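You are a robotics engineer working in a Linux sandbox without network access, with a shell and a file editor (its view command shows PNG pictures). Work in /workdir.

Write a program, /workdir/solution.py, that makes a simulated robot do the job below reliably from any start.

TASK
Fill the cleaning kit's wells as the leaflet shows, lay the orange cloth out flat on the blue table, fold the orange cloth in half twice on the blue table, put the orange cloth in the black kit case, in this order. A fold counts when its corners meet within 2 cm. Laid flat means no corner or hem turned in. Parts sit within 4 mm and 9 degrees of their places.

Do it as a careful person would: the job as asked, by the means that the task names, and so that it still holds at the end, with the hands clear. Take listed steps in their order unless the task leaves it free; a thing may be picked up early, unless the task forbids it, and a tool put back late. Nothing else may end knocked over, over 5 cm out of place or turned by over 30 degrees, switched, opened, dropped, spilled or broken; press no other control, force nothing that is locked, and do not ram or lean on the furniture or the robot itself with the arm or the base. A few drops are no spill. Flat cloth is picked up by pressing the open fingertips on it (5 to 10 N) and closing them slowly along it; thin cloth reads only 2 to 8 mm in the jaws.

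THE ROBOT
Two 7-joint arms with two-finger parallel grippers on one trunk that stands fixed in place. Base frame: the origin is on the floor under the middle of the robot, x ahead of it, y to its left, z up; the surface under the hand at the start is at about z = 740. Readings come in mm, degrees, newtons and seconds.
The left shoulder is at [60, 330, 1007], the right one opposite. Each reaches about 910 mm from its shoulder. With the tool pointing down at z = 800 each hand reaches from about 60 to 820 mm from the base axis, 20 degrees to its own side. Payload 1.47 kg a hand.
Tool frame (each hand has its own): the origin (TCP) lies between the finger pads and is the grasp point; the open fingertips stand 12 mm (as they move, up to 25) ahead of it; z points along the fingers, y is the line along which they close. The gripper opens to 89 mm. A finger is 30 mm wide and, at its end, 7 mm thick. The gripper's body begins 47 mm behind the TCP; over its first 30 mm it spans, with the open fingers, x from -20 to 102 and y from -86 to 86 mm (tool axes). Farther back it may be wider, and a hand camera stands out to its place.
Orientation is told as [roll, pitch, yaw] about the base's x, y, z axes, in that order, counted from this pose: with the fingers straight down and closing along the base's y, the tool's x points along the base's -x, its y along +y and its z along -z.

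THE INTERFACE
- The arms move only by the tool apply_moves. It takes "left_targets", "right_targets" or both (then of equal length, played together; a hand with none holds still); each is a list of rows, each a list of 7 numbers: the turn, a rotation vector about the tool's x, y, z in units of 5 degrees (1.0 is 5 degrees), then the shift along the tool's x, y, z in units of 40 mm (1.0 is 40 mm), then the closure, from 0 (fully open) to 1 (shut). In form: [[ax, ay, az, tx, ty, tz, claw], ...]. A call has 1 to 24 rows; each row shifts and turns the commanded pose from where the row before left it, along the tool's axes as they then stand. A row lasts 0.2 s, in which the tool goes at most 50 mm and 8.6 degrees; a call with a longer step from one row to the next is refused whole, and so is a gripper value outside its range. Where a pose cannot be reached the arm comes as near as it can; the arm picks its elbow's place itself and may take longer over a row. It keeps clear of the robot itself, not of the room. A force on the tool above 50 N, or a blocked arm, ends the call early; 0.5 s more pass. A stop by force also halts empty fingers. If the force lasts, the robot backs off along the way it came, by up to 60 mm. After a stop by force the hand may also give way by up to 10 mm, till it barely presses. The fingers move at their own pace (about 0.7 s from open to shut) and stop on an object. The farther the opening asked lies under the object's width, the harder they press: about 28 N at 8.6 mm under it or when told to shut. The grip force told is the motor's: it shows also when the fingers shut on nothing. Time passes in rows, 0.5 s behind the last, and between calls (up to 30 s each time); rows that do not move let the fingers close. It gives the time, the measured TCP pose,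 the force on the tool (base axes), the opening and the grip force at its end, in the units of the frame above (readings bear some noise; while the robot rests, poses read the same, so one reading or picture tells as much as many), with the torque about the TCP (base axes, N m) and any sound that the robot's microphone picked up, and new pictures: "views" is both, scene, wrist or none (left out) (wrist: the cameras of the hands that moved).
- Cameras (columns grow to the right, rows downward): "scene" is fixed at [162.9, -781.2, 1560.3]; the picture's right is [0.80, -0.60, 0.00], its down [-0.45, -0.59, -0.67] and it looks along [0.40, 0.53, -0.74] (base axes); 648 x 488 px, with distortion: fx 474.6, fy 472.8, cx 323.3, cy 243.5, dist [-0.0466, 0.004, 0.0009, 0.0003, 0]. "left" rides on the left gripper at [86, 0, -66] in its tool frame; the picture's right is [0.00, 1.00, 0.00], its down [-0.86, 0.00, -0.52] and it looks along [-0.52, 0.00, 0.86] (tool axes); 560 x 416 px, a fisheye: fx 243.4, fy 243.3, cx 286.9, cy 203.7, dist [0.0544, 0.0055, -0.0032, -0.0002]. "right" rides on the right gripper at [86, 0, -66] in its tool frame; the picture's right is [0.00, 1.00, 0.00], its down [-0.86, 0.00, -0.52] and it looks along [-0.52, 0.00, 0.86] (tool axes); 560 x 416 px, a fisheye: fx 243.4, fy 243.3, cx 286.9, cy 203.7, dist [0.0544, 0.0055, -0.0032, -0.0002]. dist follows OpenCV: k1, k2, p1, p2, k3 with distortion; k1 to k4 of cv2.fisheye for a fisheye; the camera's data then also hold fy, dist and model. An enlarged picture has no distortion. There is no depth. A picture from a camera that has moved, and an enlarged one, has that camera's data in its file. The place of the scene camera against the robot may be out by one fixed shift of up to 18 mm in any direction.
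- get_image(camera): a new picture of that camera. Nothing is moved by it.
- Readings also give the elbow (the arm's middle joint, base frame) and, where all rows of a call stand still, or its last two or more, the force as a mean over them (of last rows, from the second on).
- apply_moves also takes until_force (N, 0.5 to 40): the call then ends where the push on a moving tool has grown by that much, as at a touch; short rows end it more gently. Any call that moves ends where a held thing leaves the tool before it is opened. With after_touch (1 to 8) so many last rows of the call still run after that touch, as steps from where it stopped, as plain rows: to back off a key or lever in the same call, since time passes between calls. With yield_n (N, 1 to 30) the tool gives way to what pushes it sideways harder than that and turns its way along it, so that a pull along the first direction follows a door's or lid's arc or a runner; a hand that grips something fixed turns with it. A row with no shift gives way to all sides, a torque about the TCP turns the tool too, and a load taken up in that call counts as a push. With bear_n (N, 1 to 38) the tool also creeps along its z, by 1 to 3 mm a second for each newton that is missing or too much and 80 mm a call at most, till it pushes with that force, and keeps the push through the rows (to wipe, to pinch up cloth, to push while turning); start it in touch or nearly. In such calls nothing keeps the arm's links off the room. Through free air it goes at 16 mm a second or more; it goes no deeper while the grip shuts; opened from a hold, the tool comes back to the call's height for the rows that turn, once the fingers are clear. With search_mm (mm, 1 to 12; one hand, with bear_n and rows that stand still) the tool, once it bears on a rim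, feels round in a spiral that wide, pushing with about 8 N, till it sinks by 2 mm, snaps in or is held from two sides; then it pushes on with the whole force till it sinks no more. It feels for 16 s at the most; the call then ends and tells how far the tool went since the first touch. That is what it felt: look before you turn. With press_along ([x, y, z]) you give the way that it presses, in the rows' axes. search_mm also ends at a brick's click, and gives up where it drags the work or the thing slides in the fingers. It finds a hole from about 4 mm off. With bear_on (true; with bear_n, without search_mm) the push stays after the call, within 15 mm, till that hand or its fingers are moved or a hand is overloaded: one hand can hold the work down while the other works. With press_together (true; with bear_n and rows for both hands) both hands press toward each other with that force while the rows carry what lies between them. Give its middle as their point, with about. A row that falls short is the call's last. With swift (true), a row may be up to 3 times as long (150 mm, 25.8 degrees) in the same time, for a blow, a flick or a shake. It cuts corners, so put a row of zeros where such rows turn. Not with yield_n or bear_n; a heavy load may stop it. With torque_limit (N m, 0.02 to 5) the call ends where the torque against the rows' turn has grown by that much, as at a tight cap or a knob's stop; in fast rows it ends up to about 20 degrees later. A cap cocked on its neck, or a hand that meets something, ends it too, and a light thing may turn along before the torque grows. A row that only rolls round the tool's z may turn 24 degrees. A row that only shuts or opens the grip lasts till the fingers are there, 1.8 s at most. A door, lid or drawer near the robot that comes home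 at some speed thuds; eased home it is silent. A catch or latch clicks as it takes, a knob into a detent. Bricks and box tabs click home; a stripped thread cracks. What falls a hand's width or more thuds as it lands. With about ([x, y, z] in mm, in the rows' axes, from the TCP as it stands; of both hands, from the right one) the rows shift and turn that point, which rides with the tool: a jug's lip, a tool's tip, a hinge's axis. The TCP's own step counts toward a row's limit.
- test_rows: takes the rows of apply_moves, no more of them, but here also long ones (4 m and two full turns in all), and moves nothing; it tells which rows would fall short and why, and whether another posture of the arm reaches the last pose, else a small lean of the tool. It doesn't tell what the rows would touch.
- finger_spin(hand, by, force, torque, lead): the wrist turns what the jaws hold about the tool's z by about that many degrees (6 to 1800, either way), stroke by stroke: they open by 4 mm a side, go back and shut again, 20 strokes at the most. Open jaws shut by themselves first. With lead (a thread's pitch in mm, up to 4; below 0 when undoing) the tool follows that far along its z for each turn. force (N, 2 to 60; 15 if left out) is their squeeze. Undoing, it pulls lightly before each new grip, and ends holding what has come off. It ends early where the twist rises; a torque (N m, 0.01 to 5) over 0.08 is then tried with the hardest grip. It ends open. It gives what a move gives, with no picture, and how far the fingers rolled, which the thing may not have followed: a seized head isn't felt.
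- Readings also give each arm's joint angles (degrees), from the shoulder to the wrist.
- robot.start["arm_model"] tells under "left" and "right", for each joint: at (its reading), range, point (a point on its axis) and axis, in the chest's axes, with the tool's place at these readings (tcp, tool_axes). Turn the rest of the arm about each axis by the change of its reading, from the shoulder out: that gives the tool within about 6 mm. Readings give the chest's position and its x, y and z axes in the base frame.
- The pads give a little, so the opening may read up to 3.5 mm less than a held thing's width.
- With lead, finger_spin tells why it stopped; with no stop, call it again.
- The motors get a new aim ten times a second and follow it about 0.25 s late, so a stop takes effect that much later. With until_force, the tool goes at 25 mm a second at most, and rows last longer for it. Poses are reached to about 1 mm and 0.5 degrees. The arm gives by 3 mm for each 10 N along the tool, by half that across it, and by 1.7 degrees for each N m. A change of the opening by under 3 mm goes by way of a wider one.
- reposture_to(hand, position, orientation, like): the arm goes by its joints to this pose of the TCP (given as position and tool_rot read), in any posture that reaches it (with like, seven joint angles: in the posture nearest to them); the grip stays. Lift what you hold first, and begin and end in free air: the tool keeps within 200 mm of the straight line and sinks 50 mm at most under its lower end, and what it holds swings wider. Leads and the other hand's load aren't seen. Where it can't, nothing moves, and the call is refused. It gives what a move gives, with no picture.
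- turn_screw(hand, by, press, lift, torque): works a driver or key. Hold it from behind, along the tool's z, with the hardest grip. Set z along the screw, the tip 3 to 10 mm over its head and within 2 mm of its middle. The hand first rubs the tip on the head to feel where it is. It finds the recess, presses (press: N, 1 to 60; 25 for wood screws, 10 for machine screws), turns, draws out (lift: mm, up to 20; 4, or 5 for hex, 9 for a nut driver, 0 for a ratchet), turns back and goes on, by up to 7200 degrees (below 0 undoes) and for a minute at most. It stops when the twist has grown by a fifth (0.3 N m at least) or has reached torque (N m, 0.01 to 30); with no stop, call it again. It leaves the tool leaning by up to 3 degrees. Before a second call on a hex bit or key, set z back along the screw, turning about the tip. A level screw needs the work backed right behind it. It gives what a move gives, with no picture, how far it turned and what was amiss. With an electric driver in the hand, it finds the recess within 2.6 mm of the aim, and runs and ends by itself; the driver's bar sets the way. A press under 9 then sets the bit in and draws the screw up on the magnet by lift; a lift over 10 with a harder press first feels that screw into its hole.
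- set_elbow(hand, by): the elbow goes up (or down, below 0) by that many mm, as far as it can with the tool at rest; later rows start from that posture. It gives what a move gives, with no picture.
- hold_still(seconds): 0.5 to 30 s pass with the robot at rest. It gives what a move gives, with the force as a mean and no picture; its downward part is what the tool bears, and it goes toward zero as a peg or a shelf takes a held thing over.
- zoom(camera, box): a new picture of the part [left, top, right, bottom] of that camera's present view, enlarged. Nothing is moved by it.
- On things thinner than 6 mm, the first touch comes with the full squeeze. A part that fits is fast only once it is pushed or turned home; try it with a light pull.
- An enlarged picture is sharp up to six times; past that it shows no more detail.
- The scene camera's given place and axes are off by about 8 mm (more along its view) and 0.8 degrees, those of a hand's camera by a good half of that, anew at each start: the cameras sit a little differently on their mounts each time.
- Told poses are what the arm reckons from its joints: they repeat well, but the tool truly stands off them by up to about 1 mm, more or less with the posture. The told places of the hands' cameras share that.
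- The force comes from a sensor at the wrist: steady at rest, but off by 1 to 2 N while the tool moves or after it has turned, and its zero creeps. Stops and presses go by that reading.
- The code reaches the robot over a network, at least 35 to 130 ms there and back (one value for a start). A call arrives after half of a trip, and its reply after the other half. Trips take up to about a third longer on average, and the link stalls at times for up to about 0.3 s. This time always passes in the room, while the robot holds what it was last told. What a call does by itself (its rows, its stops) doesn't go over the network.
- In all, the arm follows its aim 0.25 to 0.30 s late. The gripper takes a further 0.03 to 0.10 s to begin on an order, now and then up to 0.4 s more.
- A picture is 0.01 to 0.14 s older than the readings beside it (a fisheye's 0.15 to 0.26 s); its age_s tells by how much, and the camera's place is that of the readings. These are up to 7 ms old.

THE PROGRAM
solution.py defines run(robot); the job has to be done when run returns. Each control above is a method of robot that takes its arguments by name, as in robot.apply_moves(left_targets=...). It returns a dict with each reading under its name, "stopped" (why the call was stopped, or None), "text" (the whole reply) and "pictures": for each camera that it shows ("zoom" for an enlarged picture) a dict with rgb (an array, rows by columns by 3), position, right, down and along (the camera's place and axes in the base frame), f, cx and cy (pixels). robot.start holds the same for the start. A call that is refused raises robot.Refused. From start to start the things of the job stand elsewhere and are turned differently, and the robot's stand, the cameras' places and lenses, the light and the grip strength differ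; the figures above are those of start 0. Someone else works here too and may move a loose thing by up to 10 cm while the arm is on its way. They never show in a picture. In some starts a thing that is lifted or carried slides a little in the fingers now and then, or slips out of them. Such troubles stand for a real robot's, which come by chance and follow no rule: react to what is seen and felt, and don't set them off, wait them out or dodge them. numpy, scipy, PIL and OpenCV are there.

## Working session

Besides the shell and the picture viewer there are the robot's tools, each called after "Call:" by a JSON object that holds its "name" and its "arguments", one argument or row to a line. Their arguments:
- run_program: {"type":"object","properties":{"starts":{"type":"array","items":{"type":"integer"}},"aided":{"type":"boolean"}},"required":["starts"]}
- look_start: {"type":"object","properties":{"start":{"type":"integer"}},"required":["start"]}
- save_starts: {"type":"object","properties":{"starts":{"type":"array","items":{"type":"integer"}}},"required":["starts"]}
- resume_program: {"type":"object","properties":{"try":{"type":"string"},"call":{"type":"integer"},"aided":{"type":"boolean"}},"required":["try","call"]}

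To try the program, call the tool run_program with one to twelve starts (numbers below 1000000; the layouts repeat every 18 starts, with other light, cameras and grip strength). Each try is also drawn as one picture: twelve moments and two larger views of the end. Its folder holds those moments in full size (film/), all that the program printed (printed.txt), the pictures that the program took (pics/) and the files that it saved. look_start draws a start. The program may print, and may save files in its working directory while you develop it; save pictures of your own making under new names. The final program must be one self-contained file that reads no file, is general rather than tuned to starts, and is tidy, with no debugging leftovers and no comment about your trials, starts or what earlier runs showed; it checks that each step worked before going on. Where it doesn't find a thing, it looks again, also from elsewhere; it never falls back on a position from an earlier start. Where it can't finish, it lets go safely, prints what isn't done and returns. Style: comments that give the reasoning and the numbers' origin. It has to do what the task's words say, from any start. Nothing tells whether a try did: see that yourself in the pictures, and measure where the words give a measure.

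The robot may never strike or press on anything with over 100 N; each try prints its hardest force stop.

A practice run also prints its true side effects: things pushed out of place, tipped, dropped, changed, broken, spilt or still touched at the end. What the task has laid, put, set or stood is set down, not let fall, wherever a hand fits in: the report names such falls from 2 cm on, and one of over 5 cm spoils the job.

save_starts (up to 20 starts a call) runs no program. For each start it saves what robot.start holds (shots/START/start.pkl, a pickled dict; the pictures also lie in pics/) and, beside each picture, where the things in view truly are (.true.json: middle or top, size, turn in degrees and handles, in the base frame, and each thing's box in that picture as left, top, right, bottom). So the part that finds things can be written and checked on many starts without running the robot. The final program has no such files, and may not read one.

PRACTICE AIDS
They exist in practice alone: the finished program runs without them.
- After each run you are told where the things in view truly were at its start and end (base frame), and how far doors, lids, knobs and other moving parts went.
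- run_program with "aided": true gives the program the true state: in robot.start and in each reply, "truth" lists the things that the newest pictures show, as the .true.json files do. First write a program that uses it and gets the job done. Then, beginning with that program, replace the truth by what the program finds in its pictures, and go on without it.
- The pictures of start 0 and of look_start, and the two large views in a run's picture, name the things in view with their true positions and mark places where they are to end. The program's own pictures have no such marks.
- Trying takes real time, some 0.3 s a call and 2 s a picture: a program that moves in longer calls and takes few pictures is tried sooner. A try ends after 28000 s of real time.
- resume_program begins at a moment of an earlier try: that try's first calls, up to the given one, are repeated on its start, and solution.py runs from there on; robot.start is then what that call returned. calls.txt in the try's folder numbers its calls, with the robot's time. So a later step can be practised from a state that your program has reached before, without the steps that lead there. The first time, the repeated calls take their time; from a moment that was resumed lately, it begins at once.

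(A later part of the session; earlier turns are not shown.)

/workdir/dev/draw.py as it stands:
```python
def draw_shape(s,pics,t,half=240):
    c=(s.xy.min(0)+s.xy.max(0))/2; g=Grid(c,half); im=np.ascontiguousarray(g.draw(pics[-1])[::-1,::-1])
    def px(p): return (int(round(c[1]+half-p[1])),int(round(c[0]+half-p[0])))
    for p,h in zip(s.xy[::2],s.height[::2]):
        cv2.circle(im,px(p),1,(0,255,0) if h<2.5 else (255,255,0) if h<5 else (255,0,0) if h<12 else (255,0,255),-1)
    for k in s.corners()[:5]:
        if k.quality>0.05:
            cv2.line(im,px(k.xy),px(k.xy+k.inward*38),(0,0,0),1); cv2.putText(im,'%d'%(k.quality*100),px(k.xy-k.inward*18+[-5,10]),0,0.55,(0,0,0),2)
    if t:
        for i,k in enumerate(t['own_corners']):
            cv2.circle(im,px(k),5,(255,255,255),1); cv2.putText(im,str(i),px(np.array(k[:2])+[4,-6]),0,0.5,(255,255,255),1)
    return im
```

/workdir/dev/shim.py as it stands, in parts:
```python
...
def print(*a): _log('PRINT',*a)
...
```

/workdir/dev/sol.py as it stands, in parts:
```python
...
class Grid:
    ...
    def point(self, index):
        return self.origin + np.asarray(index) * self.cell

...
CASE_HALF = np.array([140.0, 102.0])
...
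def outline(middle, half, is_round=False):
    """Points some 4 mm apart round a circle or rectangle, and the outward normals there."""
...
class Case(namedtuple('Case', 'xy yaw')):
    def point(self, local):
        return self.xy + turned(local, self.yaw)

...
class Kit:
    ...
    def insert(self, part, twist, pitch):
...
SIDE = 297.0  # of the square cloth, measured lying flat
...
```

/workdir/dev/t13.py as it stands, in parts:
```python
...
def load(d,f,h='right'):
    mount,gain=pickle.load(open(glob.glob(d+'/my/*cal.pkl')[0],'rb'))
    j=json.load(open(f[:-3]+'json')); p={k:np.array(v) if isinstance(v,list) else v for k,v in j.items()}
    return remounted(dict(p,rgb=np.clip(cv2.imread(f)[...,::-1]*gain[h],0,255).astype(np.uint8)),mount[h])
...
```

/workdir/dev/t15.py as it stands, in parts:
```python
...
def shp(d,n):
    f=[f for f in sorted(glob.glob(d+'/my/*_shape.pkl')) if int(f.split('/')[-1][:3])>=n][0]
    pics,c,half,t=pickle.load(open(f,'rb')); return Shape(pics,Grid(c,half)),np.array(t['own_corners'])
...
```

```bash
cd /workdir && ls dev | tr '\n' ' '; echo; cat dev/ik.py | head -70; cat dev/S2; cat dev/T; dev/S2 048
```

```text
B C F F2 G L O O2 Q S S2 T V W W2 __pycache__ _e.py base.py calib.py cam.py counter dbg.py draw.py e1.py e2.py e3.py e4.py e5.py e6.py e7.py e8.py ed.py exp.py ik.py limit mont.py mounts022.pkl queue shim.py sol.py t1.py t10.py t11.py t12.py t13.py t14.py t15.py t2.py t3.py t4.py t5.py t6.py t7.py t8.py t9.py tip.py watch.py x.py 
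import sys,pickle; sys.path.insert(0,'/workdir/dev')
from sol import *
S=pickle.load(open('/workdir/shots/0/start.pkl','rb')); AM=S['arm_model']; CH=np.array([0,0,1006.9])
def joints(h): return [{k:AM[h][k][i] for k in('at','range','point','axis')} for i in range(7)]
def fk(h,th,chain=False):
    R=np.eye(3); t=np.zeros(3); pts=[];axs=[]
    for j,a in zip(joints(h),th):
        p=np.array(j['point']); ax=np.array(j['axis']); pts.append(R@p+t+CH); axs.append(R@ax)
        r=Rot.from_rotvec(unit(ax)*(a-j['at']),degrees=True).as_matrix(); t=t+R@(p-r@p); R=R@r
    out=R@np.array(AM[h]['tcp'])+t+CH, R@np.array(AM[h]['tool_axes']).T
    return out+(np.array(pts),np.array(axs)) if chain else out
def ik(h,q,th,n=30):
    th=np.array(th,float); lo,hi=np.array([j['range'] for j in joints(h)]).T; G=tool_axes(q)
    for _ in range(n):
        p,R,pts,axs=fk(h,th,True); e=np.r_[q[:3]-p,200*Rot.from_matrix(G@R.T).as_rotvec()]
        if norm(e)<0.3: break
        J=np.vstack([np.cross(axs,p-pts).T,200*axs.T]); W=np.ones(7)
        for _ in range(2):
            d=W*(J.T@np.linalg.solve((J*W)@J.T+25*np.eye(6),e)); W=np.where(((th<=lo+.01)&(d<0))|((th>=hi-.01)&(d>0)),1e-6,W)
        th=np.clip(th+np.clip(np.degrees(d),-8,8),lo,hi)
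    return th,norm(e)
def trace(h,qs,show=True):
    sign=-1 if h=='left' else 1; q0=pose([500,SIDEWAYS[h]*150+150,900],180); m=mid_yaw(h,q0)
    th,_=ik(h,q0,[sign*(m-180),-10,0,120,0,70,sign*(m-180)],200); out=[]
    for q in qs:
        worst=0
        for s in np.linspace(0,1,13)[1:]: th,e=ik(h,q0+(q-q0)*s,th); worst=max(worst,e)
        q0=q; out.append(worst)
        if show: print(' ',h[0],np.round(q).astype(int).tolist(),np.round(th).astype(int).tolist(),'err %.0f'%worst,'stretch %.0f'%stretch(h,q))
    return out
if __name__=='__main__':
    print([j['range'] for j in joints('left')],[j['range'] for j in joints('right')])
    print(np.round(fk('left',S['left_joint angles'])[1],2))
    for x0,py in((230,260),(230,320),(280,230),(380,130)):
        print(x0,py)
        for h,side in SIDEWAYS.items():
            trace(h,[by_tips(h,(x0+x,py+side*127),z,180-side*r,(0,-side*l)) for x,z,r,l in((-18,0,180,45),(122,100,90,65),(262,15,0,45))])
#!/bin/bash
# shorter batch summary
/workdir/dev/S $1 | sed -E 's/ [0-3](-[0-3])?\([-0-9,]*\)//g; s/ s[0-9]+,[0-9,]+//g; s/ z[0-9,]+//g; s/: 0\./ ./g; s/draw_back/back/g; s/slide/turn/g; s/ \|//g; s/folding the cloth: //g; s/the cloth does not lie folded in the tray/BADTRAY/g; s/the corners do not meet/BADFOLD/g; s/ hand\): /)/g; s/: MAX / /g; s/<retake> <the hem is not in the fingers>/<nohem>/g'
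#!/bin/bash
# T run first last [width]: log lines of calls first..last, compact
awk -v a=$2 -v b=$3 '$1~/^[0-9]+$/{n=$1} n>=a&&n<=b' /workdir/runs/${1/\//_start}/log.txt | grep -v "views\|shot\|^EDGE\|^STEP\|^CRASH" | sed -E "${KEEP:-s/\|(solv|swab|reel|black)[^|]*//g};"' s/, /,/g; '"${J:-s/ J\[[^]]*\]//g}"'; s/corners.*sides//; s/\{.bear_n[^}]*\}/BEAR/; s/\|orange//; s/ +/ /g; s/^([0-9]+) [0-9.]+ ([a-z_]+>)*([a-z_]+)/\1 \3/; s/out of reach,approached as far as the arm can: row [0-9]+//g; s/ F\[-?[01],-?[01],-?[01]\]//g' | cut -c1-${4:-260}
048/180 1496s <swab tube: r15 (right)SLIP> <reel cleaner: r5 (right)SLIP> one@136 .53 hem@152 .84 hem@177: 1.02 l1,1,2,0 once@202: again@236 7 stow@275 8 <FORCED> stow@275 8 fetch@320 .16 one@341 .22 <miss> one@358 .23 <miss> one@375 .23 <miss> one@392 .23 <miss> one@408 .23 <miss> one@425 .23 <miss> one@442 .23 <miss> one@459 .23 <miss> one@475 .23 <miss> one@492 .23 <miss> one@508 .23 <miss> one@525 .23 <miss> one@541 .23 <miss> one@558 .23 <miss> one@574 .23 <miss> one@589 .23 <miss> one@604 .23 <miss> one@619 .24 <miss> one@634 .24 <miss> one@649 .24 <miss> one@664 .24 <miss> one@679 .24 <miss> <giving up: the cloth does not lie flat> <not done: laying the cloth flat; folding the cloth; putting the cloth in the case>
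048/181 1545s one@98 .73 hem@114: 1.00 l1,0,6,1 once@141: again@175 7 stow@216 7 <FORCED> stow@216 7 fetch@261 .21 one@281 .43 turn@297 .41 turn@310 .44 one@323 .28 one@339 .43 one@355 .36 one@372 .33 turn@389 .34 one@400 .33 one@417 .33 one@435 .33 one@452 .40 turn@470 .42 turn@483 .43 one@495 .59 one@511 .40 one@528 .27 one@544 .39 one@561 .29 one@577 .31 one@594 .50 hem@610 .78 <giving up: the cloth does not lie flat> <not done: laying the cloth flat; folding the cloth; putting the cloth in the case>
048/183 1461s one@97 .59 hem@113 .99 l2,2,3,0 once@139: again@171 10 stow@219 11 <FORCED> stow@219 11 fetch@265 .18 one@286 .15 one@304 .29 one@321 .33 one@337 .39 turn@354 .42 turn@366 .43 one@379 .43 one@395 .43 one@411 .42 turn@429 .43 one@442 .45 turn@458 .46 hem@470 .81 turn@495 .71 hem@509 .99 l3,7,4,2 once@534: again@569 20 stow@611 21 <all done>
048/184 1272s one@100 .51 turn@116 .51 hem@129 .86 hem@155 .98 l1,1,2,1 once@182: again@217 16 stow@257 19 <FORCED> stow@257 19 fetch@302 .18 one@322 .25 one@339 .29 one@356 .49 hem@372 .82 hem@397 .97 l14,4,5,-2 smooth@423 .97 l9,5,4,1 once@436: again@470 12 stow@524 11 <all done>
048/187 1688s one@105 .46 turn@121 .44 one@133 .32 one@149 .37 turn@166 .38 hem@178 .42 turn@203 .42 hem@215 .97 l2,6,8,0 smooth@239 .97 l1,7,6,0 once@251: again@297 10 stow@336 15 <FORCED> stow@336 15 fetch@380 .21 one@401 .41 turn@417 .41 hem@429 .89 l4,7,15,15 hem@454: 1.01 l1,3,4,0 once@478: again@510 11 <BADFOLD> again@510 11 one@553 .45 turn@570 .47 <r24 (left)SLIP> hem@582 .48 back@603 .48 hem@614 .49 <r24 (right)SLIP> hem@638 .50 back@659 .50 turn@670 .48 hem@683 .50 !!LIMIT
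048/188 1656s one@99 .68 hem@115: 1.01 l0,2,6,0 <park>straighten>reposture reposture_to it found no way there; nothing moved> once@142: again@175 13 <the right hand fell short of its goal> stow@215 25 one@260 .50 turn@276 .51 hem@290: 1.00 l-1,6,2,4 once@315: again@349 8 <the right hand fell short of its goal> stow@389 26 one@432 .42 one@448 .46 one@466 .36 one@483 .44 one@500 .41 one@517 .43 turn@535 .46 hem@549 .99 l10,5,12,8 smooth@576 .99 l6,5,7,1 once@601: again@636 10 <the right hand fell short of its goal> stow@676 19 !!LIMIT
048/189 1604s one@98 .50 hem@115 .82 turn@138 .78 hem@150: 1.00 l0,2,3,0 once@175: again@210 10 <BADFOLD> again@210 10 one@251 .48 turn@267 .48 <r24 (right)SLIP> hem@278 .49 back@299 .48 <r24 (right)SLIP> hem@310 .48 back@332 .48 hem@343 .49 hem@368 .50 one@394 .43 turn@410 .43 hem@421 .45 turn@444 .45 <nohem> hem@457 .44 back@483 .47 turn@494 .43 turn@506 .44 one@518 .44 turn@534 .47 <nohem> hem@547 .49 back@572 .49 hem@583 .93 l1,3,11,36 <park>straighten>reposture reposture_to it found no way there; nothing moved> hem@608: 1.01 l4,4,7,1 once@633: again@668 12 !!LIMIT
048/191 1680s one@98 .53 hem@114 .83 turn@140 .71 hem@152 .85 turn@178 .83 hem@191: 1.00 l1,4,4,0 once@217: again@252 12 <the right hand fell short of its goal> stow@293 20 one@330 .24 one@346 .25 one@363 .29 one@381 .43 <nohem> hem@397 .41 back@421 .48 hem@433 .71 back@456 .71 hem@468 .82 turn@495 .69 <nohem> hem@508 .79 back@534 .81 one@546 .43 one@562 .40 hem@578 .91 l7,28,4,5 smooth@603 .91 l7,18,4,7 turn@615 .78 hem@628: 1.00 l3,3,4,3 once@655: <BADFOLD> once@655: one@698 .45 !!LIMIT
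048/192 1708s one@99 .19 one@117 .49 <r16 (right)the force on the tool passed its limit at 50 N (the rea> hem@133 .72 turn@162 .67 hem@174 .99 l3,2,5,1 once@200: again@233 12 stow@273 16 <FORCED> stow@273 16 fetch@316 .15 one@337 .24 one@354 .36 turn@370 .40 hem@382 .56 turn@406 .54 hem@417 .97 l-1,5,4,1 once@441: <BADFOLD> once@441: one@482 .37 turn@498 .41 turn@510 .41 one@523 .31 turn@539 .32 hem@550 .55 turn@575 .55 <r24 (right)SLIP> hem@586 .55 back@615 .57 hem@626 .82 hem@651 .98 l0,1,2,2 once@675: !!LIMIT
048/194 1631s <solvent bottle: r2 (right)SLIP> <swab tube: it is no longer where it was seen> turn@122 .25 one@135 .37 turn@151 .38 hem@165 .80 <nohem> hem@189 .88 back@215 .81 hem@227: 1.00 l1,4,4,2 <the cloth could not be taken at the table's edge> once@253: back@275 .60 one@287 .51 hem@304 .87 hem@330: 1.00 l3,3,5,3 <r2 (right)SLIP> back@373: 1.00 l3,3,4,3 once@385: again@418 17 <BADFOLD> again@418 17 one@459 .04 one@475 .27 one@491 .29 one@508 .27 <miss> one@524 .28 <miss> one@540 .28 one@556 .24 one@572 .61 hem@590 .89 l48,22,4,17 turn@616 .15 one@630 .44 hem@647 .71 <nohem> hem@671 .69 back@704 .80 !!LIMIT
048/196 1710s one@98 .68 hem@114 .98 l28,0,5,0 smooth@140 .98 l16,1,5,-1 hem@152: 1.00 l0,4,2,2 once@177: again@209 30 <BADFOLD> again@209 30 one@250 .44 turn@266 .47 <r24 (left)SLIP> hem@277 .45 back@298 .47 turn@310 .47 hem@323 .61 turn@347 .60 hem@358: 1.00 l2,3,5,3 once@383: again@416 13 stow@458 15 <FORCED> stow@458 15 fetch@503 .15 one@524 .21 one@540 .27 one@557 .45 one@573 .36 one@590 .41 turn@606 .42 one@618 .80 turn@634 .73 hem@646 .92 l37,5,27,7 hem@670 .99 l0,15,8,5 smooth@695 .98 l0,10,7,4 !!LIMIT
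048/197 1122s one@97 .62 hem@113 .99 l1,2,5,2 once@137: again@169 10 stow@208 9 <FORCED> stow@208 9 fetch@265 .15 one@286 .20 one@302 .27 one@319 .46 turn@335 .46 hem@347 .95 l-1,4,5,41 hem@371: 1.00 l2,2,5,0 once@396: again@430 10 stow@472 9 <all done>
```

```bash
cd /workdir && J='s/x/x/' dev/T 048/188 228 244 250 | cut -c1-250; echo; J='s/x/x/' dev/T 048/181 229 250 250 | grep -v park | cut -c1-250
```

```text
229 travel l[400,580,1018][0,0,-90] g88.7 F[0,0,2] J[-29,-11,-7,120,-1,71,55,1305] 
230 reposture r[245,-18,950][-45,0,180] g88.7 J[24,-43,23,165,75,46,-6,1255] 
231 travel r[206,112,826][-45,0,-180] g88.7 J[26,8,45,141,136,13,-65,1292] 
233 take r[213,160,771][-45,0,-180] g88.7 J[38,26,32,128,153,13,-89,1250] ([205,121,759,210,115,759,213,113,762,206,119,758],0.25)
234 take r[214,122,762][-45,0,-180] g5.9 F[0,0,3] J[33,23,34,135,150,17,-88,1260] ([207,120,767,212,115,766,215,113,770,208,118,766],0.25)
235 take r[214,122,764][-46,0,-180] g4.3 F[-1,2,7] J[33,23,34,136,150,17,-88,1261] ([207,120,769,212,116,768,216,114,772,209,119,768],0.25)
236 grip r[214,122,764][-46,0,-180] g4.3 F[-1,2,7] J[33,23,34,136,150,17,-88,1261] 
DRAWN [0.0,0.0]
238 carry r[325,233,993][0,-44,90] g4.0 J[17,41,65,81,153,-37,-13,1214] ([326,233,1000,324,230,1001,324,224,999,325,232,999],0.08)
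239 carry r[414,17,1002][2,-38,140] g4.0 J[12,60,58,43,171,-95,-90,1127] ['right hand  (row 12: joint 6 at its end (1 is at the shoulder); short by 7.0 mm and 2.0 degrees)'] ([414,20,1009,416,15,1010,421,11,1009,414,18,1008],0.08)
240 carry r[408,10,1003][2,-38,142] g4.0 J[12,58,54,47,175,-95,-94,1135] ['right hand  (row 1: joint 5,6 at its end (1 is at the shoulder); short by 5.0 mm and 2.0 degrees)'] ([407,13,1009,409,8,1011,415,5,1009,407,12,1009],0.07)
PRINT putting the cloth in the case: the right hand fell short of its goal
241 grip l[400,580,1018][0,0,-90] g88.7 J[-29,-11,-7,120,-1,71,55,1305] ([407,14,1009,409,9,1010,415,5,1009,407,12,1009],0.08)
242 drop r[408,14,1006][1,-38,142] g4.0 J[12,58,54,46,175,-95,-94,1135] ['right hand  (row 1: joint 5,6 at its end (1 is at the shoulder); short by 37.0 mm and 3.0 degrees)'] ([407,17,1012,409,12,1014,415,9,1013,407,15,1012],0.08)
243 drop {'until_force': 8} r[408,16,805][1,-38,142] g4.0 J[3,76,62,63,156,-75,-96,1056] ([407,18,811,409,13,813,415,10,812,408,17,811],0.14)
244 grip r[408,16,805][1,-38,142] g55.2 J[3,76,62,63,156,-75,-96,1057] ([395,-50,747,393,-75,745,402,-68,745,398,-60,745],0.2)

230 travel l[400,580,1019][0,0,-90] g88.8 J[36,-26,-61,119,-23,76,73,1281] 
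231 reposture l[400,580,1019][0,0,-90] g88.8 F[2,-1,0] J[-35,-11,-1,120,0,71,54,1305] 
232 reposture r[295,-46,950][-45,0,-180] g88.8 J[26,-34,10,161,66,46,-12,1278] 
233 travel r[256,84,825][-45,0,180] g88.8 J[37,5,26,144,118,20,-52,1295] 
235 take r[263,132,772][-45,0,-180] g88.8 J[41,22,22,132,132,18,-69,1260] ([263,90,763,264,85,761,265,85,763,263,88,762],0.26)
236 take r[264,94,763][-46,0,-180] g4.4 F[-1,2,4] J[39,19,20,138,132,23,-73,1268] ([265,89,770,266,86,769,266,86,770,264,88,769],0.25)
237 grip r[263,94,763][-46,0,-180] g4.4 F[-1,2,5] J[39,19,20,138,132,23,-73,1268] 
DRAWN [-5.6,2.2]
239 carry r[374,204,993][0,-44,90] g4.4 F[-2,1,0] J[30,10,27,116,50,25,105,1287] ([376,196,997,373,197,1000,374,196,1000,375,199,999],0.07)
240 carry r[514,-176,1001][1,-39,-164] g4.4 F[-2,1,1] J[8,40,19,57,-7,123,8,1199] ([519,-172,1006,522,-174,1009,523,-173,1009,517,-174,1007],0.07)
241 carry r[529,-260,997][0,-45,-136] g4.4 F[-2,1,2] J[7,38,19,65,-28,122,-22,1209] ([532,-255,1001,537,-255,1003,537,-253,1003,531,-257,1002],0.07)
242 carry r[409,-176,833][40,-23,-172] g4.4 F[-2,2,2] J[18,25,22,113,-30,87,39,1251] ([412,-171,836,414,-170,841,415,-168,841,410,-172,837],0.2)
243 carry r[367,-151,774][45,-3,-180] g4.4 F[-2,2,2] J[27,27,21,122,-37,76,71,1246] ([369,-145,778,368,-143,784,370,-142,783,366,-146,778],0.24)
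244 withdraw r[366,-163,786][45,-2,-179] g40.0 F[-2,2,2] J[26,24,21,125,-36,76,70,1256] ([368,-146,780,369,-148,786,370,-146,786,365,-148,781],0.24)
245 withdraw r[368,-126,866][45,-2,-179] g40.0 F[-2,2,1] J[28,18,24,117,-31,87,65,1271] ([364,-131,745,367,-134,750,368,-130,748,363,-133,747],0.25)
SHAPE area 0.248 0.25 [153,156,140,149] lack [9,3,5,9] K [364,-131,745,367,-134,750,368,-130,748,363,-133,747]
PRINT putting the cloth in the case: FORCED
```

```bash
cd /workdir && grep -H "^EDGE" runs/04[68]_*/log.txt | sed 's/runs.//; s/.log.txt//' | awk '!s[$1]++' | cut -c1-100 | head -30; cat dev/watch.py | head -120
```

```text
046_start0:EDGE 330.6
046_start10:EDGE 231.9
046_start12:EDGE 382.2
046_start14:EDGE 331.2
046_start15:EDGE 287.2
046_start17:EDGE 280.2
046_start3:EDGE 330.5
046_start4:EDGE 281.3
046_start5:EDGE 331.7
046_start7:EDGE 281.0
046_start8:EDGE 231.9
048_start180:EDGE 329.9
048_start181:EDGE 278.3
048_start183:EDGE 329.1
048_start184:EDGE 282.9
048_start187:EDGE 279.2
048_start188:EDGE 233.1
048_start189:EDGE 232.3
048_start191:EDGE 228.7
048_start192:EDGE 381.6
048_start194:EDGE 330.0
048_start196:EDGE 282.0
048_start197:EDGE 281.5
def _w(r,s):
    _log('SURVEY case',_f(s.case.xy,1),round(s.case.yaw,1),{p.name[:4]:_f(m) for p,m in s.marks.items()},[int(s.seated(p)) for p in PARTS])
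_watch(Kit,'survey',_w)
def _w(r,s,part,xy):
    if not r: return
    t=_TRUTH.get(part.name); _log('TOP',part.name,_f(r[0],1),round(r[1],1),t and (_f(r[0]-t['centre'][:2],1),round(wrap(r[1]-t['yaw'],180),1)))
_watch(Kit,'top',_w); _watch(Kit,'flank',_w)
def _w(r,s): _log('CAL',{h:(_f(s.mount[h],2),_f(s.gain[h],2)) for h in HANDS}); _keep('cal',(s.mount,s.gain))
_watch(Eyes,'calibrate',_w)
_sys.path.insert(0,'/workdir/dev')
exec(open('/workdir/dev/draw.py').read(),globals())
def _w(r,s,pics,grid):
    t=_TRUTH.get('orange cloth'); _keep('shape',(pics,grid.xy[len(grid.xy)//2,len(grid.xy)//2].copy(),len(grid.xy)//2,t))
    _snap('shape',draw_shape(s,pics,t))
    K=np.array(t['own_corners'])[:,:2] if t else np.zeros((4,2)); q=s.quad()
    _log('SHAPE area %.3f'%(s.area/SIDE**2),t and t['lies_open'],'corners',[(_f(c.xy),round(c.quality,2).item(),int(norm(K-c.xy).argmin()),int(norm(K-c.xy).min())) for c in s.corners()[:5]],'sides',_f(norm(q-np.roll(q,1,0))),'lack',_f([-s.depth(c) for c in q]),'K',t and _f(t['own_corners']))
_watch(Shape,'__init__',_w)
def _w(r,s,*a): _log('PLACE',s.place,s.edge); _keep('ctx',(s.eyes.mount,s.eyes.gain,s.table.free,tuple(s.case)))
_watch(Cloth,'__init__',_w)

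_watch(globals(),'near_edge',lambda r,p,g,e:_log('EDGE %.1f'%r))
def _pre(name):
    fn=getattr(Cloth,name)
    def wrapped(*a,**k): _log('STEP',name if name!='fold' else 'fold_once' if a[1].area>6e4 else 'fold_again',_CALL[0]); return fn(*a,**k)
    setattr(Cloth,name,wrapped)
for _n in ('lay_by_one','lay_by_hem','smooth','lay_by_edge','fold','slide','stow','fetch','draw_back'):
    if hasattr(Cloth,_n): _pre(_n)
_watch(Cloth,'take',lambda r,*a:r or _log('NOTE retake'))
def _w(r,s,cam,p):
    if cam=='scene': _snap('scene',r['rgb']); _keep('scene',(r,p.mean(0)))
_watch(Eyes,'zoom',_w)
_watch(Cloth,'take_at_edge',lambda r,*a:_log('DRAWN',_f(r[1],1)))
```

```bash
cd /workdir && cat > dev/t16.py <<'E'
import sys,pickle,glob; sys.path.insert(0,'/workdir/dev')
from sol import *
for d in sorted(glob.glob('/workdir/runs/04[68]_*')):
    f=glob.glob(d+'/**/*ctx*.pkl',recursive=True)
    if not f: continue
    m,g,free,case=pickle.load(open(f[0],'rb')); case=Case(*case)
    beside = case.point(outline(0, CASE_HALF)[0])[:, 1].max() + 100 + SIDE / 2
    e=[l for l in open(d+'/log.txt') if l.startswith('PLACE')][0].strip()
    print(d[-8:],int(d.split('start')[1])%18,np.round(case.xy),round(case.yaw),round(beside),e[:70],np.round(g['left'],2))
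E
python3 dev/t16.py | awk '!s[$2]++'; cat dev/t13.py; cat dev/ed.py
```

```text
6_start0 0 [ 489. -243.] 270 146 PLACE [519.06906338 209.71546831] 330.56906337588725 [0.92 0.98 1.03]
_start10 10 [ 391. -140.] 269 250 PLACE [417.84681317 260.32659342] 229.34681316812998 [0.87 0.91 0.96]
_start12 12 [ 539. -239.] 270 150 PLACE [568.23886296 185.13056852] 379.7388629557832 [0.71 0.78 0.84]
_start14 14 [ 490. -241.] 270 148 PLACE [519.73864042 209.38067979] 331.23864042362163 [0.87 0.83 0.85]
_start15 15 [ 439. -241.] 270 149 PLACE [469.1 234.7] 280.6 [0.89 0.87 0.91]
_start17 17 [ 441. -290.] 270 99 PLACE [468.86121441 234.81939279] 280.36121441347973 [0.76 0.78 0.81]
6_start3 3 [ 489. -291.] 270 98 PLACE [518.66178791 209.91910605] 330.1617879072664 [0.85 0.89 0.94]
6_start4 4 [ 440. -241.] 270 148 PLACE [468.42278073 235.03860964] 279.92278072855584 [0.8  0.89 0.97]
6_start5 5 [ 490. -240.] 270 148 PLACE [518.3 210.1] 329.8 [0.82 0.9  0.96]
6_start7 7 [ 439. -292.] 270 97 PLACE [468.33064175 235.08467913] 279.83064174873226 [0.78 0.8  0.82]
6_start8 8 [ 388. -241.] 270 147 PLACE [418.69222828 259.90388586] 230.19222827734708 [0.82 0.83 0.85]
start181 1 [ 439. -242.] 269 148 PLACE [468.62994685 234.93502658] 280.12994684958096 [1.4  1.42 1.42]
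start189 9 [ 388. -141.] 270 248 PLACE [418.56906338 259.96546831] 230.06906337588725 [0.82 0.85 0.88]
start191 11 [ 445. -246.] 2 108 PLACE [418.40010719 260.0499464 ] 229.90010719366643 [0.8  0.91 0.98]
start196 16 [ 441. -291.] 271 99 PLACE [468.9 234.8] 280.4 [1.13 1.08 1.07]
import sys,glob,pickle,json; sys.path.insert(0,'/workdir/dev')
from sol import *
def load(d,f,h='right'):
    mount,gain=pickle.load(open(glob.glob(d+'/my/*cal.pkl')[0],'rb'))
    j=json.load(open(f[:-3]+'json')); p={k:np.array(v) if isinstance(v,list) else v for k,v in j.items()}
    return remounted(dict(p,rgb=np.clip(cv2.imread(f)[...,::-1]*gain[h],0,255).astype(np.uint8)),mount[h])
if __name__=='__main__':
    d='/workdir/runs/047_start192'; row=[]
    for f in sorted(glob.glob(d+'/pics/*.png'))[-12:]:
        p=load(d,f); u,v=project(p,[603,-343,818]).astype(int); im=np.pad(p['rgb'],((60,60),(60,60),(0,0)))[max(v+25,0):,max(u+25,0):][:70,:70]
        if im.shape[:2]!=(70,70): im=np.zeros((70,70,3),np.uint8)
        m=coloured(im,'cap blue'); row.append(cv2.resize(np.vstack([im,np.where(m[...,None],(255,0,0),im).astype(np.uint8)]),None,fx=2,fy=2))
        h=cv2.cvtColor(im.astype(np.float32)/255,cv2.COLOR_RGB2HSV).reshape(-1,3); k=np.argsort(-h[:,1]*(h[:,0]>190))[:40]; print(m.sum(),np.median(h[k],0).round(2))
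    cv2.imwrite('/workdir/pics/a.png',np.hstack(row)[...,::-1])
P1,P2,P3,P4,P5=['/workdir/src/'+x for x in('p1_base.py','p2_eyes.py','p3_kit.py','p4_cloth.py','p5_run.py')]
import re
def sub(f,a,b,n=1):
    s=open(f).read(); assert s.count(a)>=1,(f,a); open(f,'w').write(s.replace(a,b) if n==0 else s.replace(a,b,n))
def fn(f,name,new):
    "replace the def of that name"
    s=open(f).read(); m=re.search(r'^( *)def '+name+r'\(',s,re.M); assert m,name
    ind=len(m.group(1)); e=re.compile(r'\n\n+(?= {0,%d}\S)|\n*\Z'%ind).search(s,m.end())
    open(f,'w').write(s[:m.start()]+new.strip('\n')+s[e.start():] if new else s[:m.start()]+s[e.end():])
```

```bash
cd /workdir && cp -r src src_048 && cat dev/e7.py | head -40; cat dev/e8.py; cat dev/F2; dev/F2 fold_again '048/*' | cut -c1-170
```

```text
def run(robot):
    arms=Arms(robot); arms.park('left')
    V={'A':((45, 70, 45, 50,0), (130, 140, 90, 55,0), (150, 330, 90, 55,0), (-8, 330, 90, 55,0), (-8, 215, 90, 55,0),(190, 90, 120, 55,0), (290, 40, 160, 50,0), (350, 14, 175, 45,0)),
    'B':((45, 70, 45, 56,0), (140, 120, 90, 58,12), (150, 330, 90, 52,20), (-8, 330, 90, 50,25), (-8, 215, 90, 50,25),(190, 90, 120, 56,10), (290, 40, 160, 50,0), (350, 14, 175, 45,0)),
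    'C':((60, 70, 45, 56,10), (150, 120, 90, 58,22), (150, 330, 90, 55,25), (-8, 330, 90, 55,25), (-8, 215, 90, 55,25),(190, 90, 120, 56,10), (290, 40, 160, 50,0), (350, 14, 175, 45,0))}
    for y in (140,220,280):
      for k,S in V.items():
        q=by_tips('right',(213,y),2,180,(0,45))
        Cloth.lean_right(type('C',(),{'arms':arms}),q)
        arms.feel({'right':[q+[0,0,100,0,0,0],q]})
        out=[]
        for x,z,r,l,b in S:
            g=by_tips('right',(213+x,y),max(z,60),180-r,(-b,l)); arms.feel({'right':g},step=30)
            J=arms.state['right_joint angles']; e=norm(arms.tcp('right')-g[:3]); out.append('%d,%d,%d,%d e%d%s'%(J[2],J[4],J[5],J[6],arms.state['right_elbow'][2],' !%d'%e if e>3 else ''))
        _log('NOTE',y,k,' | '.join(out))
        arms.feel({'right':arms.shifted('right',z=150)})


_stow=Cloth.stow; _stows=[0]
def stow(self,shape):
    _stows[0]+=1; _stow(self,shape)
    if _stows[0]<2: raise Setback('FORCED')
Cloth.stow=stow
#!/usr/bin/env python3
# F2 step globs: per fold, how near and far corners move: before | lift | close | carry | release
import sys,glob,re,numpy as np
E=[330,280,330,330,280,330,330,280,230,230,230,230,380,330,330,280,280,280]
for d in sorted(sum([glob.glob('/workdir/runs/'+g.replace('/','_start')) for g in sys.argv[2:]],[]),key=lambda d:(d[14:17],int(d.split('start')[-1].split('_')[0]))):
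    edge=E[int(d.split('start')[-1].split('_')[0])%18]; on=0; K=None; S={}
    for l in open(d+'/log.txt'):
        w=l.split()
        if l.startswith('STEP') and w[1]!='slide': on=w[1]==sys.argv[1]; S={}
        if l.startswith('DRAWN'): S['d']=''.join(l.split()[1:])
        m=re.search(r'\|orange \((\[.*?\])',l)
        if m: K=np.reshape(eval(m.group(1)),(4,3))
        if not on or not w[0].isdigit(): continue
        g=[float(x) for x in re.findall(r' g([\d.]+)',l)]
        if 'take>travel' in w[2] or 'get_ready>travel' in w[2]: S={'0':K}
        elif re.search('take(>go|>grip)?$',w[2]): S['lift' if g[-1]>30 else 'close']=K
        elif 'carry' in w[2]: S['carry']=K
        elif 'withdraw' in w[2]: S['end']=K
        elif 'end' in S:
            K0=S['0']; o=np.argsort(K0[:,0]); key=(lambda i:-K0[i,1]) if sys.argv[1]=='fold_once' else (lambda i:K0[i,2])
            near,far=sorted(o[:2],key=key),sorted(o[2:],key=key)
            f=lambda a,b,I:' '.join('%3d,%3d'%tuple((S[a]-S[b])[i,:2]) for i in I)
            print('%-7s'%d[14:].replace('_start','/'),' '.join('%3d,%3d'%(K0[i,0]-edge,K0[i,2]-740) for i in near),'|N',f('close','0',near),'|Flift',f('lift','0',far),'|Fclose',f('close','lift',far),'|Frest',f('end','close',far),'|off',' '.join('%3d,%3d'%tuple((K[a]-K[b])[:2]) for a,b in zip(near,far)),S.get('d',''))
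            S={}
048/180 -15,  0 -15,  1 |N   2,  9   2,  8 |Flift   0,  0   0,  0 |Fclose  -1,  0   0,  0 |Frest   1,  0   0,  0 |off  -5, -1   0,  3 [0.0,0.0]
048/181 -15,  0 -14,  2 |N   2,  9   2,  9 |Flift   0,  0   0,  0 |Fclose   0,  0   0,  0 |Frest   0,  0   0,  0 |off  -5,  3  -4, -1 [0.0,0.0]
048/183 -15, -2 -16,  1 |N   4, 10   4,  9 |Flift   0,  0   0,  0 |Fclose  -6,  0  -6,  0 |Frest   1, -1   1,  0 |off  -7, -3  -6, -6 [-5.0,-5.0]
048/183 -15, -6 -20, -1 |N  -2, 16  -3, 11 |Flift   0,  0   0,  0 |Fclose  -2, -1  -3,  0 |Frest  -1, -3   2, -5 |off   0, 10   3, 12 [-2.0,-2.0]
048/184 -12, -1 -15,  2 |N  -1, 14  -2, 12 |Flift   0,  0   0,  0 |Fclose  -4,  0  -4,  0 |Frest  -2, -4  -2, -5 |off  -3, 10  -4, 14 [-3.0,-3.0]
048/184 -15,  0 -15,  2 |N   2, 13  -1, 10 |Flift   0,  0   0,  0 |Fclose -10,  0 -10,  0 |Frest   2, -4   1, -1 |off  -7,  1  -2, 11 [-8.0,-10.2]
048/187 -10,  0  -7,  6 |N   0, 13  -2, 12 |Flift   0,  0   0,  0 |Fclose  -2,  0  -2,  0 |Frest  -1,  0  -1,  0 |off  -2,  4  -4,  8 [0.1,-2.0]
048/187 -14, -6 -16, -2 |N  -3, 14  -4, 14 |Flift   0,  0   0,  0 |Fclose  -7,  1  -6,  1 |Frest   0,  0   0,  0 |off   3,  6   0,  9 [-6.0,-6.0]
048/188 -13,  0 -10,  2 |N   5, 10   3, 11 |Flift   0,  0   0,  0 |Fclose  -1,  1  -1,  0 |Frest   1,  0   1,  0 |off  -9, -3 -11, -6 [-1.0,-1.0]
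048/188 -12,  2 -15,  3 |N   6, 10   5,  8 |Flift   0,  0   0,  0 |Fclose -12, -4 -12, -4 |Frest   0,  0   0,  0 |off  -7, -1  -2,  0 [-10.7,-12.3]
048/188 -14,  1 -14,  2 |N   5,  8   6,  7 |Flift   0,  0   0,  0 |Fclose   0,  0   0,  0 |Frest   2, -3   1, -1 |off  -5, -5  -1,  8 [0.0,0.0]
048/189 -16, -2 -14, -2 |N   1, 11   2, 12 |Flift   0,  0   0,  0 |Fclose -14, -1 -13, -1 |Frest   1,  0   0,  0 |off   2,  9   4,  6 [-13.0,-13.0]
048/189 -13, -3  -9,  5 |N   5, 10   4, 10 |Flift   0,  0   0,  0 |Fclose   0,  0   0,  0 |Frest   0, -1   0, -1 |off  -6,  4  -7, -1 [0.0,0.0]
048/191 -12,  0 -14,  1 |N   3, 11   2, 11 |Flift   0,  0   0,  0 |Fclose  -8,  3  -8,  3 |Frest   0,  0   0,  0 |off  -6, -2   4,  2 [-9.2,-7.6]
048/192 -15, -4 -14, -4 |N  -2, 12  -1, 14 |Flift   0,  0   1,  0 |Fclose  -2, -1  -2, -1 |Frest  -1,  0  -1,  0 |off  -4,  9  -5,  4 [-0.3,-2.2]
048/194 -11,  0  -9, 11 |N   5,  9   3,  9 |Flift   0,  0   0,  0 |Fclose   0,  0   1,  0 |Frest   4, -5   3, -5 |off  -2, -5 -10, -7 [0.0,0.0]
048/196 -14, -2  -4,  3 |N  -2, 11  -1, 15 |Flift   0,  0   0,  0 |Fclose  -9,  3 -10,  3 |Frest   0, -4   0, -4 |off   4, 23 -24, 10 [-9.0,-9.0]
048/196 -14,  3 -15,  4 |N   5, 10   2,  4 |Flift   0,  0   0,  0 |Fclose  -9, -3  -9, -3 |Frest   0,  0   1,  0 |off -11,  2  -2,  7 [-9.0,-9.0]
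048/197 -13, -1 -14,  1 |N   2,  9   1,  7 |Flift   0,  0   0,  0 |Fclose   0,  1  -1,  0 |Frest   0, -1   0,  0 |off  -9,  3  -4,  4 [0.0,0.0]
048/197 -13,  2  -9,  3 |N   4, 10   3, 11 |Flift   0,  0   0,  0 |Fclose   0,  0   0,  0 |Frest   0, -3   0, -4 |off  -8, -1  -9, -5 [0.0,0.0]
```

```bash
cd /workdir && cat dev/shim.py | cut -c1-260; grep -n "def " dev/x.py
```

```text
# ---- development shim (not part of the final file)
import os as _os, pickle as _pickle, sys as _sys, time as _time, traceback as _tb, builtins as _bi
_LOG=None; _N=[0]; _TRUTH={}; _CALL=[0]
def _log(*a):
    global _LOG
    _LOG=_LOG or open('log.txt','a'); _bi.print(*a,file=_LOG,flush=True)
def print(*a): _log('PRINT',*a)
def _f(v,n=0): return np.round(np.asarray(v,float),n).tolist() if n else [int(round(x)) for x in np.ravel(v)]
def _keep(name,obj):
    _os.makedirs('my',exist_ok=True); _pickle.dump(obj,open(f'my/{_CALL[0]:03d}_{name}.pkl','wb'))
def _snap(name,rgb):
    _os.makedirs('my',exist_ok=True); cv2.imwrite(f'my/{_CALL[0]:03d}_{name}.jpg',np.ascontiguousarray(rgb[...,::-1]))
class _Spy:
    def __init__(s,r): s._r=r; s.start=r.start; s.Refused=r.Refused
    def __getattr__(s,name):
        fn=getattr(s._r,name)
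        def call(**k):
            who='>'.join([f.name for f in _tb.extract_stack()[:-1] if f.filename.endswith('solution.py') and f.name not in('run','play','feel','move','call','wrapped','<module>','<lambda>','go','<listcomp>')][-3:])
            if _CALL[0]>int(open('/workdir/dev/limit').read()): raise RuntimeError('LIMIT')
            try: r=fn(**k)
            except Exception as e: _log('REFUSED',who,name,e); raise
            _CALL[0]+=1
            t=''
            for x in r.get('truth',[]):
                if 'centre' not in x: continue
                v=(_f(x['own_corners']),x.get('lies_open')) if 'own_corners' in x else (_f(x['centre']),x.get('yaw'),x.get('tilt'))
                old=_TRUTH.get(x['name']); _TRUTH[x['name']]=dict(x,v=v,call=_CALL[0])
                if old and old['v']!=v: t+=f" |{x['name'][:6]} {v}"
            if 'left_position' in r:
                hs=[h for h in HANDS if h+'_targets' in k or k.get('hand')==h]
                o={a:b for a,b in k.items() if a in('until_force','bear_n','search_mm')}
                ex=[l.replace('the force on the tool changed by as much as was asked','touch').split('; the comm')[0][:260] for l in r['text'].split('\n') if l and not l.startswith(('left_','right_','left joints','right joints','chest','clock','truth'))]
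                _log(_CALL[0],r['clock'],who,o or '',*[f"{h[0]}{_f(r[h+'_position'])}{_f(r[h+'_tool_rot'])} g{r[h+'_finger_gap']} F{_f(r[h+'_ft_force'])}"+(str(r[h+'_torque']) if 'insert' in who else '')+f" J{_f(r[h+'_joint angles']+[r[h+'_elbow'][2]])}" for h
            elif t: _log(_CALL[0],who,t)
            return r
        return call
def _watch(owner,name,after):
    fn=owner[name] if isinstance(owner,dict) else getattr(owner,name)
    def wrapped(*a,**k):
        r=fn(*a,**k)
        try: after(r,*a,**k)
        except Exception: _log('WATCH',_tb.format_exc())
        return r
    if isinstance(owner,dict): owner[name]=wrapped
    else: setattr(owner,name,wrapped)
_run=run
def run(robot):
    exec(open('/workdir/dev/watch.py').read(),globals())
    try: _run(_Spy(robot))
    except Exception: _log("CRASH",_tb.format_exc()[-700:].replace("\n"," ¦ "))
    _log('END')
2:def true_corners(arms=None):
5:def side_pic(arms,eyes,hand,xy,yaw,name,half=110,dist=230,h=130):
10:def scene_pic(robot,xy,name,half=170,z=TABLE_Z):
16:def ridge(arms,grips,gap):
23:def restore(robot,name):
29:def old_shape(name,call):
31:def variant():
```

```bash
cd /workdir && cat dev/tip.py | cut -c1-220; for r in 183 184 196 187; do echo $r $(ls runs/048_start$r/my | grep shape.pkl | sed 's/_shape.pkl//' | tr '\n' ' '); done; python3 dev/t15.py 048 | cut -c1-150 | grep -i again | head -30
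```

```text
# tip.py run:call:cornerindex ... -> close-ups of quad corners from the three views
import sys,pickle; sys.path.insert(0,'dev')
from sol import *
rows=[]
for a in sys.argv[1:]:
    run,call,i=a.split(':'); pics,c,half,t=pickle.load(open(f'runs/{run.replace("/","_start")}/my/{int(call):03d}_shape.pkl','rb'))
    s=Shape(pics,Grid(c,half)); q=s.quad()[int(i)]; g=Grid(q+unit(s.middle-q)*25,45,0.45); row=[]
    for p in pics:
        im=np.ascontiguousarray(g.draw(p)[::-1,::-1]); f=im.astype(float); im=np.clip(f+2.0*(cv2.GaussianBlur(f,(0,0),1.5)-cv2.GaussianBlur(f,(0,0),12)),0,255).astype(np.uint8)
        px=lambda xy:tuple(int(v) for v in (len(g.xy)-1-(np.array(xy[:2])-g.origin)/g.cell)[::-1])
        cv2.circle(im,px(q),3,(0,255,0),1)
        if t:
            for k in t['own_corners']: cv2.circle(im,px(on_plane(p,project(p,k),740)),3,(255,255,255),1)
        row.append(im)
    cv2.putText(row[0],a,(2,12),0,.45,(0,0,0),1); rows.append(np.hstack(row))
if len(rows)%2: rows.append(rows[-1]*0)
cv2.imwrite('pics/a.png',np.vstack([np.hstack(rows[i:i+2]) for i in range(0,len(rows),2)])[...,::-1])
183 097 113 139 151 171 189 211 232 255 265 286 304 321 337 354 366 379 395 411 429 442 458 470 495 509 534 547 569 580 603 624 646
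184 100 116 129 155 182 195 217 229 250 270 292 302 322 339 356 372 397 423 436 449 470 483 495 517 538 560
196 098 114 140 152 177 189 209 220 241 250 266 277 298 310 323 347 358 383 395 416 428 451 471 493 503 524 540 557 573 590 606 618 634 646 670 695 714
187 105 121 133 149 166 178 203 215 239 251 264 276 297 308 328 348 370 380 401 417 429 454 478 490 510 522 544 553 570 582 603 614 638 659 670 683 708
```

```bash
cd /workdir && python3 dev/tip.py 048/183:603:3 048/184:250:3 048/196:241:3 048/187:544:3 048/183:211:3 048/196:451:3; for a in 183:603 184:250 196:241 187:544 183:211 196:451; do python3 - <<E
import pickle,numpy as np
r,c='$a'.split(':'); t=pickle.load(open(f'/workdir/runs/048_start{r}/my/{c}_shape.pkl','rb'))[3]; K=np.array(t['own_corners']); K=K[K[:,2].argsort()]; print('$a',np.round(K-[*K[0,:2],740]).astype(int).tolist())
E
done
```

```text
183:603 [[0, 0, 4], [-6, 0, 11], [-3, 12, 15], [0, 10, 21]]
184:250 [[0, 0, 5], [-4, 14, 6], [-6, -2, 6], [-9, 8, 9]]
196:241 [[0, 0, 3], [4, 4, 10], [4, 23, 13], [-20, 14, 20]]
187:544 [[0, 0, 1], [0, -1, 2], [0, 8, 8], [3, 6, 10]]
183:211 [[0, 0, 4], [-5, -3, 5], [1, 3, 6], [-7, -3, 7]]
196:451 [[0, 0, 1], [0, -2, 2], [-2, 5, 6], [-11, 2, 7]]
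```

View /workdir/pics/a.png

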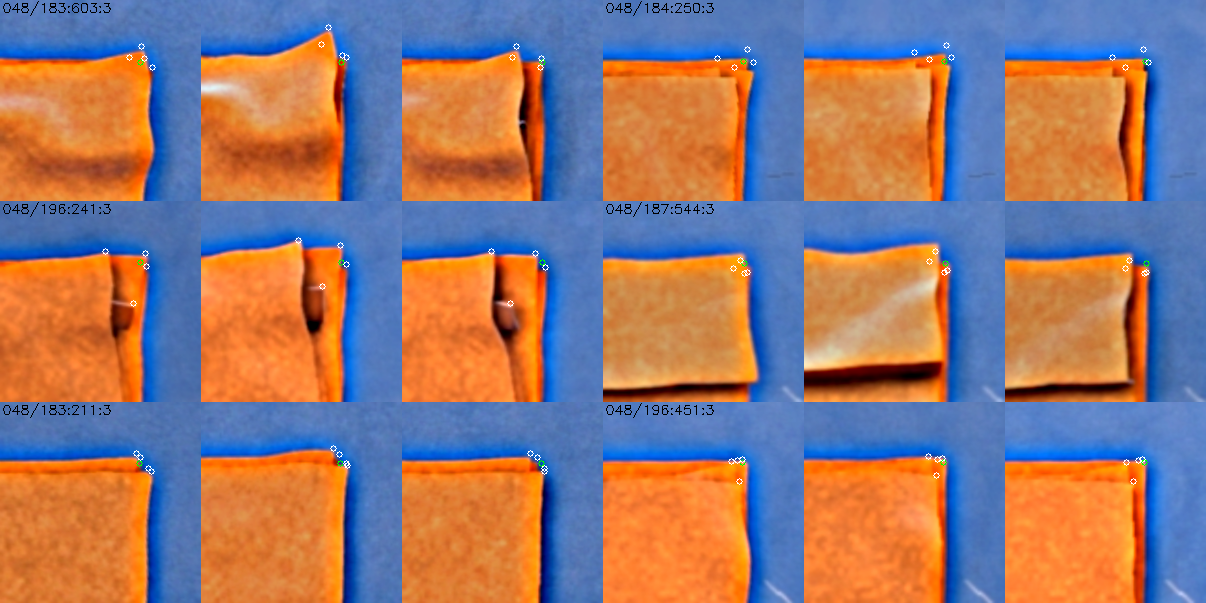

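```bash
cd /workdir && cat dev/V | cut -c1-200; dev/V 7 200 048/180:320-400 048/181:281-610; dev/T 048/180 325 350 200 | grep -v "park\|travel\|reposture" | cut -c1-190
```

```text
#!/usr/bin/env python3
# V cols width run/start:call[,call..] ... -> montage of the first shape picture at or after each call
import sys,glob,subprocess
fs=[]
for a in sys.argv[3:]:
    r,cs=a.split(':'); all_=sorted(glob.glob('runs/'+r.replace('/','_start')+'/my/*_shape.jpg')); n=lambda f:int(f.split('/')[-1][:3])
    for c in cs.split(','):
        if '-' in c: lo,hi=map(int,c.split('-')); fs+=[f for f in all_ if lo<=n(f)<=hi]
        else: fs.append([f for f in all_ if n(f)>=int(c)][0])
subprocess.run(['python3','dev/mont.py','pics/a.png',sys.argv[1],sys.argv[2]]+fs)
325 grip BEAR r[468,-176,770][0,0,180] g55.9 F[-2,0,6] ([413,-126,747,410,-128,748,410,-132,750,411,-127,746],0.25)
326 grip BEAR r[469,-175,773][0,0,180] g11.5 F[-1,2,6] ([414,-127,746,416,-132,748,416,-142,750,412,-128,745],0.23)
327 grip r[469,-175,773][0,0,180] g11.5 F[-1,0,6] ([414,-127,746,416,-132,748,416,-141,750,412,-128,745],0.23)
328 carry r[468,-176,1159][0,0,180] g11.2 ([470,-215,821,456,-131,931,414,-159,1105,416,-164,909],0.11)
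329 grip l[400,579,1020][0,0,-90] g88.8 ([479,-219,822,459,-129,931,414,-159,1106,419,-172,908],0.11)
330 drop r[520,210,1160][-22,17,176] g11.2 ([523,200,824,505,269,945,483,236,1096,543,248,906],0.1)
331 drop {'until_force': 8} r[521,211,806][-22,17,176] g11.2 ([527,178,741,523,274,741,480,230,759,547,235,741],0.15)
332 grip r[521,211,806][-22,17,176] g55.2 ([527,177,741,526,267,741,476,219,759,548,228,744],0.16)
333 grip r[521,211,806][-22,17,176] g55.2 
334 back_out r[499,185,867][-22,17,176] g55.2 ([527,177,741,527,268,742,475,220,761,548,229,741],0.17)
SHAPE area 0.158 0.17 [117,108,149,114] lack [14,4,9,16] K [527,177,741,527,268,742,475,220,761,548,229,741]
343 press l[536,156,776][0,0,156] g55.2 F[-1,0,7] ([527,177,740,525,270,741,475,218,754,551,230,741],0.17)
344 grip BEAR l[537,157,770][0,0,156] g56.9 F[0,1,10] ([526,174,740,523,265,741,474,216,754,549,226,741],0.17)
345 grip BEAR l[538,156,767][0,0,156] g57.6 F[0,2,13] ([526,172,740,520,262,741,473,214,755,547,224,741],0.17)
346 grip BEAR l[537,155,776][0,0,155] g12.4 F[-1,0,14] ([525,169,740,514,256,741,471,209,754,543,222,742],0.16)
347 grip l[537,155,776][0,0,155] g12.4 F[-1,0,14] ([525,169,740,514,256,741,471,210,754,543,222,742],0.16)
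348 carry l[500,223,1167][0,0,-90] g4.8 ([541,283,981,532,204,1028,487,162,1030,501,246,1043],0.14)
349 carry l[520,219,913][-4,0,-90] g4.8 ([565,285,742,551,203,774,505,160,777,523,245,789],0.14)
350 carry l[728,219,794][0,0,-90] g4.8 F[0,0,2] ([587,244,741,646,188,742,635,153,741,658,244,754],0.22)
```

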